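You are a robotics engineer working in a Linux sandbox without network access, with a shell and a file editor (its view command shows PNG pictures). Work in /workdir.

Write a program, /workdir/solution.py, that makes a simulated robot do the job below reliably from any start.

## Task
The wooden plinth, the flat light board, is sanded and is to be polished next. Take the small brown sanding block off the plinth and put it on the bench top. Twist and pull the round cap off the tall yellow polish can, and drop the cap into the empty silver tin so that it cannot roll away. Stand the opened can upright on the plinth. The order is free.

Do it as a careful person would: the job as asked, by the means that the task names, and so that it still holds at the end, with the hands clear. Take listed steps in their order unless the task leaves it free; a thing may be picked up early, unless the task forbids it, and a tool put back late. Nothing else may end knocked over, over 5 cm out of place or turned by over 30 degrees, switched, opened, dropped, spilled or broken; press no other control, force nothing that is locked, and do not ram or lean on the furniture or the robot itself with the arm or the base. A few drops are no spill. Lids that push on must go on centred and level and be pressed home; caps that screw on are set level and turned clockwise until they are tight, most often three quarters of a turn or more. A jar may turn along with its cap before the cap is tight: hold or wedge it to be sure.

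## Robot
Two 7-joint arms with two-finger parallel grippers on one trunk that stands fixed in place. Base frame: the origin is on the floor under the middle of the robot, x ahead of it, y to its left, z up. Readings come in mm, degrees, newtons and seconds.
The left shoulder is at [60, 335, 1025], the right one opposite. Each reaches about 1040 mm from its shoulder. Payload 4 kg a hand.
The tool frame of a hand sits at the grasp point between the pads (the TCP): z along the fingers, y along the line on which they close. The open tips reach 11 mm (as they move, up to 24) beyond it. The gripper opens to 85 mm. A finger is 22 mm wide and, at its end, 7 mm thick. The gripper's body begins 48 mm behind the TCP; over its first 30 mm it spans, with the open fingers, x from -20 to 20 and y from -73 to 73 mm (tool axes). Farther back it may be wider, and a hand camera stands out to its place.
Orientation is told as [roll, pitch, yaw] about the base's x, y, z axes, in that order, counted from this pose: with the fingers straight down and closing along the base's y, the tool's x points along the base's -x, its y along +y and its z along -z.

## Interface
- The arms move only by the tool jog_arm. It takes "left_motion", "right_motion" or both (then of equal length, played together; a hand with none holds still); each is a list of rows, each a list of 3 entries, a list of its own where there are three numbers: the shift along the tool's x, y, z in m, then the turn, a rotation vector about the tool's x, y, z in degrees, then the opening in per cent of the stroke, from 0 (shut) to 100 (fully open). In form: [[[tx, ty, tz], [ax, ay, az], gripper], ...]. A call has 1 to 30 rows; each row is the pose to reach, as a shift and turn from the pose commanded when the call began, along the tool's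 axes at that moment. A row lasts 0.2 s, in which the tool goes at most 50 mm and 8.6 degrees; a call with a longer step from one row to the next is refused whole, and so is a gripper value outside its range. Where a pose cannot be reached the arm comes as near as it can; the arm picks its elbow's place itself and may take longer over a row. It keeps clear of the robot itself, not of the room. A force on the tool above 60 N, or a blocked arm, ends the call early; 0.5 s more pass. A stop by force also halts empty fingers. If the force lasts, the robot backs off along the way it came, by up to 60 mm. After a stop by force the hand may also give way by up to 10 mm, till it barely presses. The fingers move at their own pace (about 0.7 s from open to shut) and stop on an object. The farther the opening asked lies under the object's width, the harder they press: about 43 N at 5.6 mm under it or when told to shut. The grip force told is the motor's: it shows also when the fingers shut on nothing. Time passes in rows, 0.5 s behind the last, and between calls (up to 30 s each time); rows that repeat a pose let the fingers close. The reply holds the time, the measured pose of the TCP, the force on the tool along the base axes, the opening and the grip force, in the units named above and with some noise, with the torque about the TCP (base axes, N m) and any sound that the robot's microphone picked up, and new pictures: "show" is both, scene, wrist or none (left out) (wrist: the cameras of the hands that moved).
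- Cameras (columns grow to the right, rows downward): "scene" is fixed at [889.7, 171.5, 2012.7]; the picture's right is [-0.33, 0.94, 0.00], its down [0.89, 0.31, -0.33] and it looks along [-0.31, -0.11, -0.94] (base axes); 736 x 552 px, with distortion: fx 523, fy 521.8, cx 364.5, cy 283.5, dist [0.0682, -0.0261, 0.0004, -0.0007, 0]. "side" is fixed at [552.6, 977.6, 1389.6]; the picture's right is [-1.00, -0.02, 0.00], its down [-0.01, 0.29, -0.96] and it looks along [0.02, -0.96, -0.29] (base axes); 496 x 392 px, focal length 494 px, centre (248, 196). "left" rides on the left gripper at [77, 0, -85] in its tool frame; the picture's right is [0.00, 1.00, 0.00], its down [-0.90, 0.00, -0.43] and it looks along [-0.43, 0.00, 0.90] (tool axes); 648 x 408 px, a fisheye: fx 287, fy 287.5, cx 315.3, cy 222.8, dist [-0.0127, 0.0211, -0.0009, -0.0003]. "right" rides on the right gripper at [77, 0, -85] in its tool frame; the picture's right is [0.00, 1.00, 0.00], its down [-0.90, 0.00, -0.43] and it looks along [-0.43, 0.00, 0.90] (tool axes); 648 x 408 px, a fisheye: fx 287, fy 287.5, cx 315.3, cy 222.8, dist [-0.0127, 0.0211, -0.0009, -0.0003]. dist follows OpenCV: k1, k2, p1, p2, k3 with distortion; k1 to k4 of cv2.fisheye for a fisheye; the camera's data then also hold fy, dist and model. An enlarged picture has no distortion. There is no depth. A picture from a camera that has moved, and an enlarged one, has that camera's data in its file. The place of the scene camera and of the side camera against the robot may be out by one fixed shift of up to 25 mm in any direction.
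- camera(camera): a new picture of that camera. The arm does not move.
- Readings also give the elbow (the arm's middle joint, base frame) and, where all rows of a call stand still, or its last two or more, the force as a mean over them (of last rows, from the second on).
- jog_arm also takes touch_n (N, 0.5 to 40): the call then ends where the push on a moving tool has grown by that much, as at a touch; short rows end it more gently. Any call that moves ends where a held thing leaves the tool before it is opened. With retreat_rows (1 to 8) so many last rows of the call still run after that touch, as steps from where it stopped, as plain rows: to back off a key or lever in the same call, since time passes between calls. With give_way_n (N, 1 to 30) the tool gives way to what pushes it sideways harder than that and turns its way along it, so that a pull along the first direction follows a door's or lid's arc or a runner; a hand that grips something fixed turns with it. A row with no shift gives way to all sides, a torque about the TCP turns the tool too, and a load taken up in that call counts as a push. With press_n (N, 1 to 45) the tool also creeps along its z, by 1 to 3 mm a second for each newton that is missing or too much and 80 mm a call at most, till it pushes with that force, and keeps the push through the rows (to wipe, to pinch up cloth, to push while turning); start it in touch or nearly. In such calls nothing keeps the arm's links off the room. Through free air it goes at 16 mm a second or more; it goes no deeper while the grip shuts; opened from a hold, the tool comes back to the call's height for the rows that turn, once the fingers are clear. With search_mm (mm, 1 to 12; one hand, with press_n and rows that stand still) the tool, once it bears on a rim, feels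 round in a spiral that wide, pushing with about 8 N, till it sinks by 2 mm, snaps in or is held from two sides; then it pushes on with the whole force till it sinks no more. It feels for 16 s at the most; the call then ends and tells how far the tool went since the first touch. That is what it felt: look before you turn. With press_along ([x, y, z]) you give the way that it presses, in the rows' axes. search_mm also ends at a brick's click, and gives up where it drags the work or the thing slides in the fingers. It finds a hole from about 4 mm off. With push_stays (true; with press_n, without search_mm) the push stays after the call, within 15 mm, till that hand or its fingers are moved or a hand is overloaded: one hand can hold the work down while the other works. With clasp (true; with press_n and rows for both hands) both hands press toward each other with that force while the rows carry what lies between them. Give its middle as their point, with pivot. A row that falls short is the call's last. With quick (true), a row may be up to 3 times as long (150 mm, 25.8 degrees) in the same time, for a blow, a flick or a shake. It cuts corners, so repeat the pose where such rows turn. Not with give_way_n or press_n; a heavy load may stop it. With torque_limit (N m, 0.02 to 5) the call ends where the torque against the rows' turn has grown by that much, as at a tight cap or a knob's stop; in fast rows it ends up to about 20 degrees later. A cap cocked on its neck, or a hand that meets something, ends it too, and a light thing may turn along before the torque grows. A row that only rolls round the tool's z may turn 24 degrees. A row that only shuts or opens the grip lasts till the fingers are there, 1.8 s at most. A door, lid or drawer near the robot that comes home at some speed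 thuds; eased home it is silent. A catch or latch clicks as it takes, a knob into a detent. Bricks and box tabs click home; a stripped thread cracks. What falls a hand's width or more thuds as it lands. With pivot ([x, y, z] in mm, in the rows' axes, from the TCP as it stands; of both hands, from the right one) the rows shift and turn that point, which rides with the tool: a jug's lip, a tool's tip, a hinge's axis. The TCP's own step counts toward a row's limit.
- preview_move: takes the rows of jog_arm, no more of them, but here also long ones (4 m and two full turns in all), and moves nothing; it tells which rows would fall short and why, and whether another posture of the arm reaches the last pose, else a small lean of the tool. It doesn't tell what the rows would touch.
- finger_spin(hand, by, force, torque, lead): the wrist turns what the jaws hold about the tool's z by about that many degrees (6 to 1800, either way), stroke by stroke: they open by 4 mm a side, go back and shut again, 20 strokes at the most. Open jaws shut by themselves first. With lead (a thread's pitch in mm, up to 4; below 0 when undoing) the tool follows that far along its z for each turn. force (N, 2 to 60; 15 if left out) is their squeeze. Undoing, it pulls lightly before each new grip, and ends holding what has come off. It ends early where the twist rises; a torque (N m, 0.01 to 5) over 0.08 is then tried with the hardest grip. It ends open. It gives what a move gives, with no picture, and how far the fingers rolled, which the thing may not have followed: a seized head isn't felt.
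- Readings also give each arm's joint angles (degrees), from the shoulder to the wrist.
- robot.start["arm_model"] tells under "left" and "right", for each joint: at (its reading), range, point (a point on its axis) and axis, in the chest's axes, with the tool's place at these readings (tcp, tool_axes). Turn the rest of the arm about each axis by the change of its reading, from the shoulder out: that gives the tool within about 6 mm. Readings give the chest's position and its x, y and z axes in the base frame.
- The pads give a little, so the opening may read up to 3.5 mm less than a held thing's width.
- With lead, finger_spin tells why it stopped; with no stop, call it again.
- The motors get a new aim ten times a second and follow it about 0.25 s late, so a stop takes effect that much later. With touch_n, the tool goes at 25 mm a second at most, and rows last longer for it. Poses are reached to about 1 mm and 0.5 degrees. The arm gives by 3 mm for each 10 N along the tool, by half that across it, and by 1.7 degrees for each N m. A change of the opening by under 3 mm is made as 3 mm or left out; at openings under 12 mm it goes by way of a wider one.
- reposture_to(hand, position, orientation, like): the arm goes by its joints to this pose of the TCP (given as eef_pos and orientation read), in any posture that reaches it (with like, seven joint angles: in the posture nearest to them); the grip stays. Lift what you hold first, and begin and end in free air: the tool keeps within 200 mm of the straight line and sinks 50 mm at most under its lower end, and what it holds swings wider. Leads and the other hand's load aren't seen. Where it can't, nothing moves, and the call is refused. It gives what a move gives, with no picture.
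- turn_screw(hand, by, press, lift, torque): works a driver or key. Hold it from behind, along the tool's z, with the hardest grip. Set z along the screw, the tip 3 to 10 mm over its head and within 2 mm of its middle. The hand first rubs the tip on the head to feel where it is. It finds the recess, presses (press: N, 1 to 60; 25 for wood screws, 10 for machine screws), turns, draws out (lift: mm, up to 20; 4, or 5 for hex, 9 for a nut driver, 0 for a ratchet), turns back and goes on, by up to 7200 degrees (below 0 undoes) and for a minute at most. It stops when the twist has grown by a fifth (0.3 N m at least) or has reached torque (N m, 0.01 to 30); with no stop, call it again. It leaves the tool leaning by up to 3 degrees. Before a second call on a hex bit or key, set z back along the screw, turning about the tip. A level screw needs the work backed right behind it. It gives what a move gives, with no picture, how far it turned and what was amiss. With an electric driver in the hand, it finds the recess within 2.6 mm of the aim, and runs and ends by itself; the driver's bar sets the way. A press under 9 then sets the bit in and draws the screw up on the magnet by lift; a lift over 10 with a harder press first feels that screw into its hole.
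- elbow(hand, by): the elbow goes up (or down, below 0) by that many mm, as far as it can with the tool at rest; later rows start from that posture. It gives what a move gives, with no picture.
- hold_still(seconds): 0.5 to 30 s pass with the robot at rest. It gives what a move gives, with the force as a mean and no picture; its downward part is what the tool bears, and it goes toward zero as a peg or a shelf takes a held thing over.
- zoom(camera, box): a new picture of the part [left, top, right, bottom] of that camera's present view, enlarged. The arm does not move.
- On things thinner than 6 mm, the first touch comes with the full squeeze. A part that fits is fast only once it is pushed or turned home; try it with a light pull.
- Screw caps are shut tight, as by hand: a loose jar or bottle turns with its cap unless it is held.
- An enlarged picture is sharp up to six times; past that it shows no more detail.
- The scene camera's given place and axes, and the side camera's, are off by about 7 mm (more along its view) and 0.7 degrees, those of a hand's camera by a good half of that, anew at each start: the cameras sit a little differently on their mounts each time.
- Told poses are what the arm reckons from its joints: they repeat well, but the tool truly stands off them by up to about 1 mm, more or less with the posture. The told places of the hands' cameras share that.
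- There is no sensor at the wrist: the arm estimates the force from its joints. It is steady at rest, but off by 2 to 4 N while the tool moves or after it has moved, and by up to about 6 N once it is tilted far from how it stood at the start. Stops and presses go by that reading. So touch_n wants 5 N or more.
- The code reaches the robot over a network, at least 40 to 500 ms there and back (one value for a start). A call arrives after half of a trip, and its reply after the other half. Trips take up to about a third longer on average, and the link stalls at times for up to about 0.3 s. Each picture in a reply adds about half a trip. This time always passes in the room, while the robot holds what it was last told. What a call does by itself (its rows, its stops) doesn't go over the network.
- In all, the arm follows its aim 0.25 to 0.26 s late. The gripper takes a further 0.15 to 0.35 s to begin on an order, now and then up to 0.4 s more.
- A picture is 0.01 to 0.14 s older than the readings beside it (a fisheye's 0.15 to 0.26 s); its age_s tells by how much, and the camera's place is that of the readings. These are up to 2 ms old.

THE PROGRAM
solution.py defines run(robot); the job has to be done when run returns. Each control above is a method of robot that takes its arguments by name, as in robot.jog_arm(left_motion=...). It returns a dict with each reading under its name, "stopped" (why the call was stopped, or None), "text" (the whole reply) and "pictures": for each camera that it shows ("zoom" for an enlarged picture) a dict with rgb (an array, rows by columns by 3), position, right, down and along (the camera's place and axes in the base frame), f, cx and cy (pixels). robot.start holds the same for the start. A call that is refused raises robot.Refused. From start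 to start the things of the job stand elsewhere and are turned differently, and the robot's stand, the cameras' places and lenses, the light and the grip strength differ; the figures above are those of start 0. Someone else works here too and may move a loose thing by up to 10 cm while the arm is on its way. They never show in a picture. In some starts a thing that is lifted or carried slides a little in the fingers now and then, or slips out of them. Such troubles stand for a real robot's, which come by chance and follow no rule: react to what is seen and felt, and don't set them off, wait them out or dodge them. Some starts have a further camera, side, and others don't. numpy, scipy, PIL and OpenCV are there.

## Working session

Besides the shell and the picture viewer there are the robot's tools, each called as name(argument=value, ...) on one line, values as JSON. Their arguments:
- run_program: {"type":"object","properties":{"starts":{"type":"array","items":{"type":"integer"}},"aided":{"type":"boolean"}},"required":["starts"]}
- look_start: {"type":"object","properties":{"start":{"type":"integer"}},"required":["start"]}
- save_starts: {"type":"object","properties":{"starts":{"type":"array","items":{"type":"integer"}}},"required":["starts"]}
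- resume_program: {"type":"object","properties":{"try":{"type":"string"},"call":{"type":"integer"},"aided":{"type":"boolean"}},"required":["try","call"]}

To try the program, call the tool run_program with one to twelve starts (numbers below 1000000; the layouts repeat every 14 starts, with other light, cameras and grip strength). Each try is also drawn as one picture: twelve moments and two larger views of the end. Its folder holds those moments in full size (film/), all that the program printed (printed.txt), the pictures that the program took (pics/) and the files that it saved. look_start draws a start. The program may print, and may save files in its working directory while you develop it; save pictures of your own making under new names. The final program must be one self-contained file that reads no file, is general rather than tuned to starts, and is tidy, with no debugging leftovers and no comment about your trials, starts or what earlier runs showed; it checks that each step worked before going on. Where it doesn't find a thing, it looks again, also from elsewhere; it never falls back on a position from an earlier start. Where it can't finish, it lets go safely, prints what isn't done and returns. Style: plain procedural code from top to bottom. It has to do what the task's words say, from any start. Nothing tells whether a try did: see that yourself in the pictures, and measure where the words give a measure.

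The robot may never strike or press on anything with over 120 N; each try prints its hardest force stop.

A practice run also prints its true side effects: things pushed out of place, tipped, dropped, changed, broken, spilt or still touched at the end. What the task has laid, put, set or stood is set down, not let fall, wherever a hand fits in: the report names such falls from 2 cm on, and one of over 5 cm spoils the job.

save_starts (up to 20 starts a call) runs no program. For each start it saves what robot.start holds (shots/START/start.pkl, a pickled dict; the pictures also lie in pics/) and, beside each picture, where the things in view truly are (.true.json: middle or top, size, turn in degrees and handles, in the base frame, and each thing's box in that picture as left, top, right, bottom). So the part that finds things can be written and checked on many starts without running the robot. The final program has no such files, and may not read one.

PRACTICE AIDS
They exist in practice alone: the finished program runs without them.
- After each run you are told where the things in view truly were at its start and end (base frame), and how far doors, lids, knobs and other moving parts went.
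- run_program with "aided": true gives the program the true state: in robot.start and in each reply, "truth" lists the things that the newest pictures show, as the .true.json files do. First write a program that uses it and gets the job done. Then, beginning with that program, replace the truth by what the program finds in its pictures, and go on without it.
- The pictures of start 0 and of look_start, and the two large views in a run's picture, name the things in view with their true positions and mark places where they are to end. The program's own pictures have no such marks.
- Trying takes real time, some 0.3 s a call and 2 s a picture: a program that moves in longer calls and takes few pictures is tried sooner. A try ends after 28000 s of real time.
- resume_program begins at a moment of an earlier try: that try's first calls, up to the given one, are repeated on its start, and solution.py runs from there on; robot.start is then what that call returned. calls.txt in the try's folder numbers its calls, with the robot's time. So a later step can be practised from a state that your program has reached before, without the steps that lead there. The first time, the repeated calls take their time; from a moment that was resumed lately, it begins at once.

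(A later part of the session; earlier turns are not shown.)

View /workdir/view/a.png

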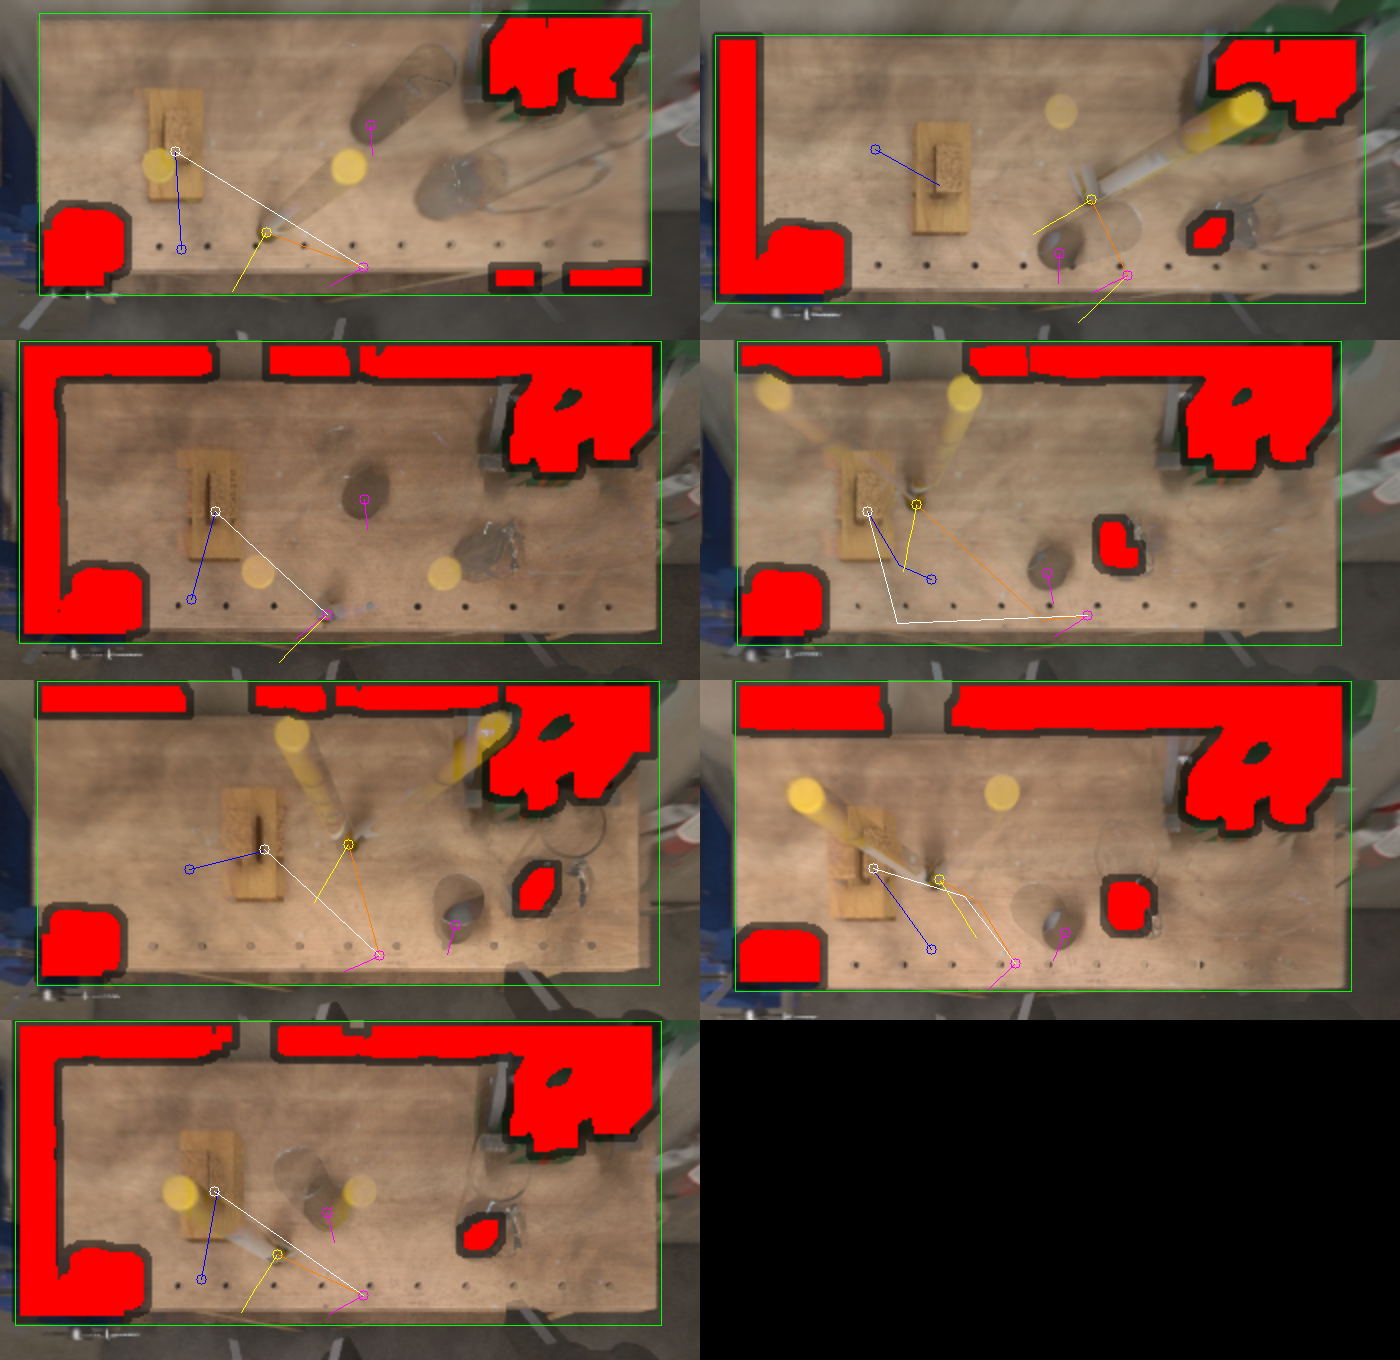

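```bash
cd /workdir && ls -la . src dev && cat src/a_head.py
```

```text
.:
total 60
drwxr-xr-x  9 agent agent  4096 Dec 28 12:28 .
drwxr-xr-x 22 root  root   4096 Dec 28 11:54 ..
drwxr-xr-x  2 agent agent  4096 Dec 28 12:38 dev
drwxr-xr-x  2 agent agent  4096 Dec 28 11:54 pics
drwxr-xr-x 38 agent agent  4096 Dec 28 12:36 runs
drwxr-xr-x 22 agent agent  4096 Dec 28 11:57 shots
-rw-r--r--  1 agent agent 20493 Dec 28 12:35 solution.py
drwxr-xr-x  2 agent agent  4096 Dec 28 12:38 src
drwxr-xr-x  3 agent agent  4096 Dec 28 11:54 start0
drwxr-xr-x  2 agent agent  4096 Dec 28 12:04 view

dev:
total 124
drwxr-xr-x 2 agent agent 4096 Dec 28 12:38 .
drwxr-xr-x 9 agent agent 4096 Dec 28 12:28 ..
-rw-r--r-- 1 agent agent 3622 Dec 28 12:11 aid.py
-rw-r--r-- 1 agent agent 2240 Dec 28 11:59 base.py
-rw-r--r-- 1 agent agent  899 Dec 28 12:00 cam.py
-rw-r--r-- 1 agent agent  644 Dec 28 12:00 e1.py
-rw-r--r-- 1 agent agent 1830 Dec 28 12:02 e2.py
-rw-r--r-- 1 agent agent 8351 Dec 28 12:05 e3.py
-rw-r--r-- 1 agent agent 1800 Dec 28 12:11 e4.py
-rw-r--r-- 1 agent agent 5772 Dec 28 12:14 e5.py
-rw-r--r-- 1 agent agent  556 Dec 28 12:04 mont.py
-rw-r--r-- 1 agent agent 1920 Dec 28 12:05 mot.py
-rw-r--r-- 1 agent agent  721 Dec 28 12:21 sheet.py
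-rw-r--r-- 1 agent agent  785 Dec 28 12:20 slides.py
-rw-r--r-- 1 agent agent  580 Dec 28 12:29 t_cal.py
-rw-r--r-- 1 agent agent  971 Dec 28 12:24 t_cls.py
-rw-r--r-- 1 agent agent 1615 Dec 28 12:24 t_col.py
-rw-r--r-- 1 agent agent  598 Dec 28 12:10 t_fk.py
-rw-r--r-- 1 agent agent 1362 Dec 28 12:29 t_grain.py
-rw-r--r-- 1 agent agent  949 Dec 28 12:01 t_grid.py
-rw-r--r-- 1 agent agent 1600 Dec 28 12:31 t_hand.py
-rw-r--r-- 1 agent agent  515 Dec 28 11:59 t_ik.py
-rw-r--r-- 1 agent agent 1086 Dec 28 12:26 t_lab.py
-rw-r--r-- 1 agent agent 3607 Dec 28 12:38 t_plan.py
-rw-r--r-- 1 agent agent 1322 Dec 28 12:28 t_see.py
-rw-r--r-- 1 agent agent  755 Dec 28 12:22 t_top.py
-rw-r--r-- 1 agent agent 1626 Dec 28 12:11 t_tq.py
-rw-r--r-- 1 agent agent  649 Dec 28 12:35 x_survey.py

src:
total 52
drwxr-xr-x 2 agent agent  4096 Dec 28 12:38 .
drwxr-xr-x 9 agent agent  4096 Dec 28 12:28 ..
-rw-r--r-- 1 agent agent  4769 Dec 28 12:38 a_head.py
-rw-r--r-- 1 agent agent  3444 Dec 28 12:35 b_arm.py
-rw-r--r-- 1 agent agent 11996 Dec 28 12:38 c_see.py
-rw-r--r-- 1 agent agent  4901 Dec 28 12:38 d_find.py
-rw-r--r-- 1 agent agent  9738 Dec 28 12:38 e_plan.py
"""Clear the plinth, open the polish can, drop its cap in the tin and stand the can on the plinth.

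Lengths are in mm and angles in degrees, in the base frame. The place of a thing is [x, y, heading].
The pose of a hand is [x, y, z, heading, dip]: its fingers point along the heading, dipped under the
horizontal, with its camera on top.
"""
from types import SimpleNamespace

import cv2
import numpy as np
from scipy.spatial.transform import Rotation

# The things of the job.
BENCH = 880.0
PLINTH = np.array([260.0, 130.0, 25.0])
BLOCK = np.array([110.0, 62.0, 30.0])
CAN_RADIUS, CAN_BAND, CAN_SHOULDER, CAN_HEIGHT = 28.5, 149.0, 165.0, 216.0
CAP_HEIGHT = 52.0
TIN_RADIUS, TIN_HEIGHT = 50.0, 115.0

# The robot. HAND_BALLS cover an open hand and its wrist: x, y, z in tool axes, and a radius.
HANDS = ("left", "right")
SHOULDER = {"left": np.array([60.0, 335.0, 1025.0]), "right": np.array([60.0, -335.0, 1025.0])}
UPPER_ARM, FOREARM, WRIST_TO_TCP, WRIST_REACH = 421.0, 314.0, 310.0, 705.0
HAND_BALLS = np.array([[0, side * y, z, r] for side in (-1, 1)
                       for y, z, r in ((45, 3, 11), (47, -15, 12), (55, -45, 19), (55, -70, 19))]
                      + [[0, 0, -72, 24], [0, 0, -115, 39], [0, 0, -155, 40], [0, 0, -205, 42], [0, 0, -255, 46],
                         [0, 0, -310, 50], [-40, 0, -97, 21], [82, 0, -96, 19], [55, 25, -150, 27],
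                         [55, -25, -150, 27]], float)
REST = {"left": np.array([410.0, 300.0, 1320.0, -15.0, 45.0]), "right": np.array([410.0, -440.0, 1320.0, 12.0, 45.0])}
REST_JOINTS = {"left": [5, -15, 0, 82, 0, 68, 0], "right": [15, -15, 0, 82, 0, 68, 0]}
TRAVEL_HEIGHT = 1200.0
OPEN, SHUT = 100.0, 0.0

# How the job is done.
BLOCK_SEAT, LOW_SEAT, HIGH_SEAT, CAP_SEAT = 23.0, 70.0, 150.0, 28.0  # the TCP above a held thing's foot
TWIST = 45.0
LEAST_ROOM = 12.0
CLUTTER_TOP = BENCH + 220.0
MAP_X, MAP_Y = np.arange(400.0, 1250.0, 5.0), np.arange(-1100.0, 650.0, 5.0)
LEAST_MATCH = {"plinth": 0.45, "block": 0.45, "can": 0.5, "tin": 0.42, "cap": 0.4}

UP = np.array([0.0, 0.0, 1.0])
FINGERS_DOWN = np.diag([-1.0, 1.0, -1.0])


class Trouble(Exception):
    """A step cannot go on as planned."""


# ---------------------------------------------------------------- geometry

def length(v):
    return np.linalg.norm(v, axis=-1)


def ramp(x, zero, one):
    return np.clip((x - zero) / (one - zero), 0, 1)


def grid(*values):
    return np.stack(np.meshgrid(*values, indexing="ij"), -1).reshape(-1, len(values)).astype(float)


def level(heading):
    """Horizontal unit vectors."""
    a = np.radians(heading)
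    return np.stack([np.cos(a), np.sin(a), np.zeros_like(a)], -1)


def heading_of(v):
    return np.degrees(np.arctan2(v[..., 1], v[..., 0]))


def at_height(place, z):
    return np.stack(np.broadcast_arrays(place[..., 0], place[..., 1], z), -1)


def bearing(hand, place):
    return heading_of(place[..., :2] - SHOULDER[hand][:2])


def poses_at(place, z, heading, dip):
    return np.stack(np.broadcast_arrays(place[..., 0], place[..., 1], z, heading, dip), -1)


def raised(pose, by):
    return pose + np.array([0, 0, by, 0, 0])


def tool_axes(pose):
    """The tool's x, y and z axes, as columns."""
    flat, dip = level(pose[..., 3]), np.radians(pose[..., 4:])
    x, z = flat * np.sin(dip) + UP * np.cos(dip), flat * np.cos(dip) - UP * np.sin(dip)
    return np.stack([x, np.cross(z, x), z], -1)


def outside(place, size, points):
    """How far points lie outside the footprint of a box; below 0 inside."""
    offset = at_height(points, 0.0) - at_height(place, 0.0)
    return np.maximum(np.abs(offset @ level(place[2])) - size[0] / 2,
                      np.abs(offset @ level(place[2] + 90)) - size[1] / 2)


def support(job, points):
    """Height of the surface under points: the plinth's top or the bench."""
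    if "plinth" not in job.places:
        return np.full(points.shape[:-1], BENCH)
    return BENCH + PLINTH[2] * (outside(job.places["plinth"], PLINTH, points) < 0)


def arm_balls(hand, poses):
    """Centres and radii of balls that cover the hand and, with the elbow up, the forearm."""
    axes = tool_axes(poses)
    wrist = poses[..., :3] - WRIST_TO_TCP * axes[..., 2]
    span = length(SHOULDER[hand] - wrist)[..., None]
    back = (SHOULDER[hand] - wrist) / span
    up = UP - back * back[..., 2:]
    bend = np.arccos(np.clip((span ** 2 + FOREARM ** 2 - UPPER_ARM ** 2) / (2 * span * FOREARM), -1, 1))
    forearm = back * np.cos(bend) + 0.7 * np.sin(bend) * up / length(up)[..., None]
    centres = [poses[..., None, :3] + HAND_BALLS[:, :3] @ np.swapaxes(axes, -1, -2),
               wrist[..., None, :] + np.array([[80.0], [160.0], [240.0]]) * forearm[..., None, :]]
    return np.concatenate(centres, -2), np.r_[HAND_BALLS[:, 3], 45, 45, 45]
```

```bash
cd /workdir && cat src/b_arm.py src/c_see.py
```

```text
# ---------------------------------------------------------------- moving the arms

def measured(job, hand):
    """The TCP and the tool's axes as last read."""
    turn = Rotation.from_euler("xyz", job.readings[hand + "_orientation"], degrees=True)
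    return np.array(job.readings[hand + "_eef_pos"], float), turn.as_matrix() @ FINGERS_DOWN


def width(job, hand):
    return job.readings[hand + "_gripper_width"]


def take_stock(job, hand):
    """Count further moves from where the hand really is."""
    tcp, axes = job.told[hand] = measured(job, hand)
    job.pose[hand] = np.r_[tcp, heading_of(axes[:, 2]), -np.degrees(np.arcsin(axes[2, 2]))]


def jog(job, paths, **options):
    """Play one pose a row for each hand in paths; returns why the call was stopped, or None."""
    motions = {}
    for hand, path in paths.items():
        tcp, axes = job.told[hand]
        shifts = (path[:, :3] - tcp) @ axes / 1000
        turns = np.degrees(Rotation.from_matrix(axes.T @ tool_axes(path)).as_rotvec())
        motions[hand + "_motion"] = [[s.tolist(), t.tolist(), job.opening[hand]] for s, t in zip(shifts, turns)]
    job.readings = job.robot.jog_arm(**motions, **options)
    for hand, path in paths.items():
        job.pose[hand], job.told[hand] = path[-1], (path[-1, :3], tool_axes(path[-1]))
        if job.readings["stopped"]:
            take_stock(job, hand)
    return job.readings["stopped"]


def steps_to(start, goal, step, turn):
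    count = np.ceil(max(length(goal[:3] - start[:3]) / step, length(goal[3:] - start[3:]) / turn, 1))
    return np.linspace(start, goal, int(count) + 1)[1:]


def move(job, hand, goal, step=30.0, turn=6.0):
    """Go straight to a pose, step mm and turn degrees a row at the most, and come to rest there."""
    for _ in range(2):
        path = np.vstack([steps_to(job.pose[hand], goal, step, turn), goal])
        for first in range(0, len(path), 30):
            stopped = jog(job, {hand: path[first:first + 30]})
            if stopped:
                raise Trouble(f"the {hand} hand {stopped}")
        if length(measured(job, hand)[0] - goal[:3]) < 8:
            return
        take_stock(job, hand)
    raise Trouble(f"the {hand} hand does not get to {goal[:3].round()}")


def lower(job, hand, z):
    """Go straight down to z at the most; tells whether something was touched on the way."""
    path = steps_to(job.pose[hand], raised(job.pose[hand], z - job.pose[hand][2]), 3.0, 1.0)
    return any(jog(job, {hand: path[first:first + 30]}, touch_n=7) for first in range(0, len(path), 30))


def set_fingers(job, hand, opening):
    job.opening[hand] = opening
    for _ in range(2):
        if not jog(job, {hand: np.tile(job.pose[hand], (3, 1))}):
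            return


def go_home(job, hand):
    """Bring the arm to its resting place by its joints, with the elbow up and the wrist straight."""
    angles = Rotation.from_matrix(tool_axes(REST[hand]) @ FINGERS_DOWN).as_euler("xyz", degrees=True)
    job.readings = job.robot.reposture_to(hand=hand, position=REST[hand][:3].tolist(),
                                          orientation=angles.tolist(), like=REST_JOINTS[hand])
    take_stock(job, hand)


def withdraw(job, hand):
    """Leave by the way the hand came in, and go to its resting place."""
    while job.way_out[hand]:
        move(job, hand, job.way_out[hand].pop(), step=20.0)
    if length(job.pose[hand] - REST[hand]) > 5:
        move(job, hand, REST[hand])


# ---------------------------------------------------------------- pictures

def project(cam, points):
    """Pixels of points."""
    d = (points - cam["position"]) @ np.array([cam["right"], cam["down"], cam["along"]]).T
    if cam.get("model") == "fisheye":
        r = np.hypot(d[..., 0], d[..., 1]) + 1e-9
        angle = np.arctan2(r, d[..., 2])
        scale = angle * np.polyval(np.r_[cam["dist"][::-1], 1], np.minimum(angle, 1.5) ** 2) / r
    else:
        scale = 1 / np.maximum(d[..., 2], 1)
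    return np.stack([cam["cx"] + cam["f"] * d[..., 0] * scale,
                     cam["cy"] + cam.get("fy", cam["f"]) * d[..., 1] * scale], -1).astype(np.float32)


def sample(layer, pixels):
    return cv2.remap(layer, pixels, None, cv2.INTER_LINEAR)


def tints(rgb):
    """Log ratios red/green and green/blue, and log brightness."""
    r, g, b = np.moveaxis(np.log(cv2.GaussianBlur(rgb.astype(np.float32), (0, 0), 0.8) + 4), 2, 0)
    return np.dstack([r - g, g - b, g])


def bench_tint(cam):
    """The bench's own colour in a camera that overlooks it."""
    points = at_height(grid(np.arange(650, 1050, 10), np.arange(-500, 250, 10)), BENCH)
    found = sample(tints(cam["rgb"]), project(cam, points[None]))[0]
    return np.median(found[found[:, 2] > 3], 0)


def hide(view, centres, radii):
    """Mark what these balls cover as not to be trusted."""
    ranges = length(centres - view["position"])
    for pixel, radius in zip(project(view, centres), 1.15 * view["f"] * radii / ranges):
        cv2.circle(view["clear"], (int(pixel[0]), int(pixel[1])), int(radius) + 2, 0, -1)


def make_view(cam, tint, tcp, axes, gap):
    """A hand camera's picture with a layer for each colour, and the mask of what the fingers leave clear."""
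    red, warm, light = np.moveaxis(tints(cam["rgb"]) - tint, 2, 0)
    clear = cv2.erode((cv2.blur(cam["rgb"].max(2), (9, 9)) > 7).astype(np.float32), np.ones((9, 9)))
    for side in (-1, 1):
        pad = grid([-12, 12], side * (gap / 2 + np.array([-1, 14])), np.linspace(-35, 20, 6))
        links = grid([-18, 18], side * np.array([gap / 2 - 3, 75]), np.linspace(-75, -28, 6))
        for box in (pad, links):
            cv2.fillConvexPoly(clear, cv2.convexHull(project(cam, tcp + box @ axes.T).astype(np.int32)), 0)
    yellow = ramp(warm, 0.38, 0.62) * ramp(np.abs(red), 0.4, 0.25)
    grey = ramp(-red - warm, 0.08, 0.24)
    orange = ramp(warm, 0.06, 0.16) * ramp(red, -0.02, 0.03) * ramp(red, 0.35, 0.25) * (1 - yellow)
    hollow = ramp(red, -0.05, -0.12) * ramp(red, -0.45, -0.3) * ramp(light, -0.2, -0.75)
    wood = ramp(np.abs(red), 0.12, 0.07) * ramp(np.abs(warm), 0.14, 0.08) * ramp(light, -0.8, -0.6)
    fan = tool_axes(poses_at(np.zeros(2), 0, *grid(np.arange(-64, 65), np.arange(-45, 39)).T))[..., 2]
    fan = fan @ np.array([cam["along"], cam["right"], -cam["down"]])
    rays = fan[sample(yellow * clear * (1 - hollow), project(cam, cam["position"] + fan[None]))[0] > 0.7]
    return dict(cam, clear=clear, yellow=yellow, grey=grey, orange=orange, hollow=hollow, wood=wood,
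                painted=yellow + grey / 2, yellow_rays=rays[::len(rays) // 120 + 1])


def speckle_view(view, centre, half):
    """The view redrawn from straight above at 1.5 mm a pixel, with a layer for the block's speckle."""
    height = view["position"][2] - centre[2]
    n = int(half / 1.5)
    offsets = np.arange(-n, n + 1) * 1.5
    pixels = project(view, centre + at_height(grid(offsets, offsets), 0.0).reshape(2 * n + 1, 2 * n + 1, 3))
    light = cv2.GaussianBlur(np.log(view["rgb"].mean(2, dtype=np.float32) + 8), (0, 0), 0.6 * view["f"] / height)
    grain = cv2.cornerMinEigenVal(cv2.GaussianBlur(sample(light, pixels), (0, 0), 0.6), 4)
    orange = cv2.GaussianBlur(sample(view["orange"], pixels), (0, 0), 1.2)
    shift = (view["position"] - centre) / 1.5
    return dict(position=view["position"], right=level(90), down=level(0), along=-UP, f=height / 1.5,
                cx=n + shift[1], cy=n + shift[0], clear=sample(view["clear"], pixels),
                speckle=ramp(np.sqrt(np.abs(grain)), 0.013, 0.03) * ramp(orange, 0.2, 0.6))


# ---------------------------------------------------------------- matching shapes to a picture
# An outline is a set of points on a thing's silhouette, each with a direction that leads out of it.

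def box_outline(eye, places, foot, size):
    points, outward = [], []
    for side in range(4):
        out, along = level(places[:, 2] + 90 * side), level(places[:, 2] + 90 * side + 90)
        middle = at_height(places, foot) + out * size[side % 2] / 2
        middle[:, 2] += size[2] * (((eye - middle) * out).sum(1) < 0)
        span = np.linspace(-0.42, 0.42, 14 if side % 2 else 8) * size[1 - side % 2]
        points.append(middle[:, None] + span[:, None] * along[:, None])
        outward.append(np.repeat(out[:, None], len(span), 1))
    return np.hstack(points), np.hstack(outward)


def ring_outline(centres, radius):
    out = level(np.arange(0, 360, 10.0))
    return centres[:, None] + radius * out, out


def drum_outline(eye, foot, axis, low, high, ends):
    """Outline of the can or the cap between two heights along its axis.

    ends tells what bounds it below and above: "face" its flat end, "edge" the near edge of its side,
    None nothing.
    """
    radius = CAN_RADIUS - 1.2  # the gloss hides the colour at the very edge
    foot, axis = foot[:, None], np.broadcast_to(axis, foot.shape)[:, None]
    eye_height = ((eye - foot) * axis).sum(2, keepdims=True)
    toward = eye - foot - eye_height * axis
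    distance = length(toward)[..., None] + 1e-6
    toward /= distance
    across = np.cross(axis, toward)
    limb = np.arccos(np.minimum(radius / distance, 1))
    heights = np.linspace(low + 3, high - 3, 12)[:, None]
    points, outward = [], []
    for side in (-1, 1):
        out = toward * np.cos(limb) + side * across * np.sin(limb)
        points.append(foot + radius * out + heights * axis)
        outward.append(np.repeat(out, len(heights), 1))
    arc = np.linspace(-0.85, 0.85, 12)[:, None]
    for end, height, sign in zip(ends, (low, high), (-1, 1)):
        if end:
            far = (sign * (eye_height - height) > 0) & (end == "face")
            angle = np.where(far, np.pi + arc * (np.pi - limb), arc * limb)
            out = toward * np.cos(angle) + across * np.sin(angle)
            points.append(foot + radius * out + height * axis)
            outward.append(np.where(far, 0.8 * out + 0.6 * sign * axis, sign * axis))
    return np.hstack(points), np.hstack(outward)


def contrast(view, layer, outline, margin):
    """How much more of a layer lies just inside each outline than just outside; 1 is a perfect match."""
    points, outward = outline
    pixels = project(view, points)
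    step = project(view, points + outward) - pixels
    step *= np.maximum(margin, 1.3 / (length(step)[..., None] + 1e-3))
    clear = sample(view["clear"], pixels - step) * sample(view["clear"], pixels + step)
    rise = sample(view[layer], pixels - step) - sample(view[layer], pixels + step)
    return (rise * clear).sum(1) / np.maximum(clear.sum(1), 0.5 * clear.shape[1])


def covered(view, foot, axis, height, margin):
    """The share of the view's yellow that falls on each can."""
    rays, axis = view["yellow_rays"], np.broadcast_to(axis, foot.shape)
    foot_height = ((foot - view["position"]) * axis).sum(1, keepdims=True)
    offset = foot - view["position"] - foot_height * axis
    climb = axis @ rays.T
    run = np.sqrt(np.maximum(1 - climb ** 2, 1e-6))
    ahead = offset @ rays.T / run
    chord = (CAN_RADIUS + margin) ** 2 - (offset ** 2).sum(1, keepdims=True) + ahead ** 2
    slack = height / 2 + margin + np.abs(climb) / run * np.sqrt(np.maximum(chord, 0))
    return ((chord > 0) & (np.abs(ahead * climb / run - foot_height - height / 2) < slack)).sum(1) / (len(rays) + 1)


def can_match(view, foot, axis, capped, margin):
    eye = view["position"]
    height, end = (CAN_HEIGHT, "face") if capped else (CAN_SHOULDER, "edge")
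    top = contrast(view, "yellow", drum_outline(eye, foot, axis, CAN_BAND, height, (None, end)), margin)
    body = contrast(view, "painted", drum_outline(eye, foot, axis, 2, CAN_BAND, ("face", None)), margin)
    return 0.45 * top + 0.25 * body + 0.3 * covered(view, foot, axis, height, margin / 2)


def match(job, view, name, places, margin):
    """How well the view shows the thing at each of these places."""
    eye, foot = view["position"], at_height(places, support(job, places))
    if name == "plinth":
        return contrast(view, "orange", box_outline(eye, places, BENCH, PLINTH), margin)
    if name == "block":
        return contrast(view, "speckle", box_outline(eye, places, foot[:, 2], BLOCK), max(margin, 4))
    if name == "tin":
        return contrast(view, "hollow", ring_outline(at_height(places, BENCH + TIN_HEIGHT), TIN_RADIUS - 1), margin)
    if name == "cap":
        return contrast(view, "yellow", drum_outline(eye, foot, UP, 0, CAP_HEIGHT, ("face", "face")), margin)
    return can_match(view, foot, UP, job.capped, margin)


def search(score, trials, steps):
    """The best of the trials, refined, and its score. score(trials, margin) rates many at once."""
    coarse = np.concatenate([score(part, 0.8 * steps[0]) for part in np.array_split(trials, len(trials) // 3000 + 1)])
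    around = grid(*[[0, -1, 1] if step else [0] for step in steps]) * steps
    best = trials[np.argsort(-coarse)[:6]]
    for scale in (0.5, 0.5, 0.25, 0.25, 0.12, 0.12, 0.06, 0.06):
        near = best[:, None] + scale * around
        rated = score(near.reshape(-1, len(steps)), max(1.6 * scale * steps[0], 1.0)).reshape(len(best), -1)
        best = near[np.arange(len(best)), rated.argmax(1)]
    rated = (score(best, 2.0) + score(best, 6.0)) / 2
    return best[rated.argmax()], float(rated.max())


def locate(job, view, name, near=None):
    """The thing's place in a view and how well it matches; near limits the search."""
    if near is None:
        xs, ys, headings = np.arange(480, 1120, 12), np.arange(-850, 520, 12), np.arange(-90, 90, 12)
    else:
        xs, ys = near[0] + np.arange(-120, 121, 8), near[1] + np.arange(-120, 121, 8)
        headings = near[2] + np.arange(-48, 49, 12)
    turns = name in ("plinth", "block")
    if name == "block":
        view = speckle_view(view, np.array([xs.mean(), ys.mean(), BENCH + 45]), np.ptp(ys) / 2 + 90)
    return search(lambda places, margin: match(job, view, name, places, margin),
                  grid(xs, ys, headings if turns else [0]), np.array([xs[1] - xs[0], ys[1] - ys[0], 12 * turns]))


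def mount_error(cam, tcp, axes):
    """How far a camera sits from its told place, in tool axes, going by the open fingertips in its picture."""
    view = dict(cam, clear=np.ones(cam["rgb"].shape[:2], np.float32), dark=-tints(cam["rgb"])[..., 2])
    edges = [([-9, 42.5, 10.5], [9, 42.5, 10.5], [0, -1, 0]), ([-11, 42.5, -22], [-11, 42.5, 8], [0, -1, 0]),
             ([11, 43.5, 10.5], [11, 45, 10.5], [0, 0, 1]), ([11, 49.5, 4], [11, 49.5, 9], [0, 1, 0])]
    points = np.vstack([np.linspace(a, b, 6) * [1, side, 1] for a, b, _ in edges for side in (-1, 1)])
    outward = np.vstack([np.tile(out, (6, 1)) * [1, side, 1] for _, _, out in edges for side in (-1, 1)])

    def score(errors, margin):
        outline = tcp + (points - errors[:, None]) @ axes.T, outward @ axes.T
        return contrast(view, "dark", outline, min(margin, 1.6) / 2)
    return search(score, grid(*[np.arange(-10, 11, 2)] * 3), np.array([2, 2, 2]))


def can_in_hand(view, tcp, heading):
    """How the opened can sits in a hand: [its foot under the TCP, its lean forward], and how well that matches."""
    def score(seats, margin):
        lean = np.radians(seats[:, 1:])
        axis = UP * np.cos(lean) + level(heading) * np.sin(lean)
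        return can_match(view, tcp - seats[:, :1] * axis, axis, False, margin) - 2 * lean[:, 0] ** 2
    return search(score, grid(np.arange(50, 166, 2), np.arange(-20, 21, 1)), np.array([2, 1]))
```

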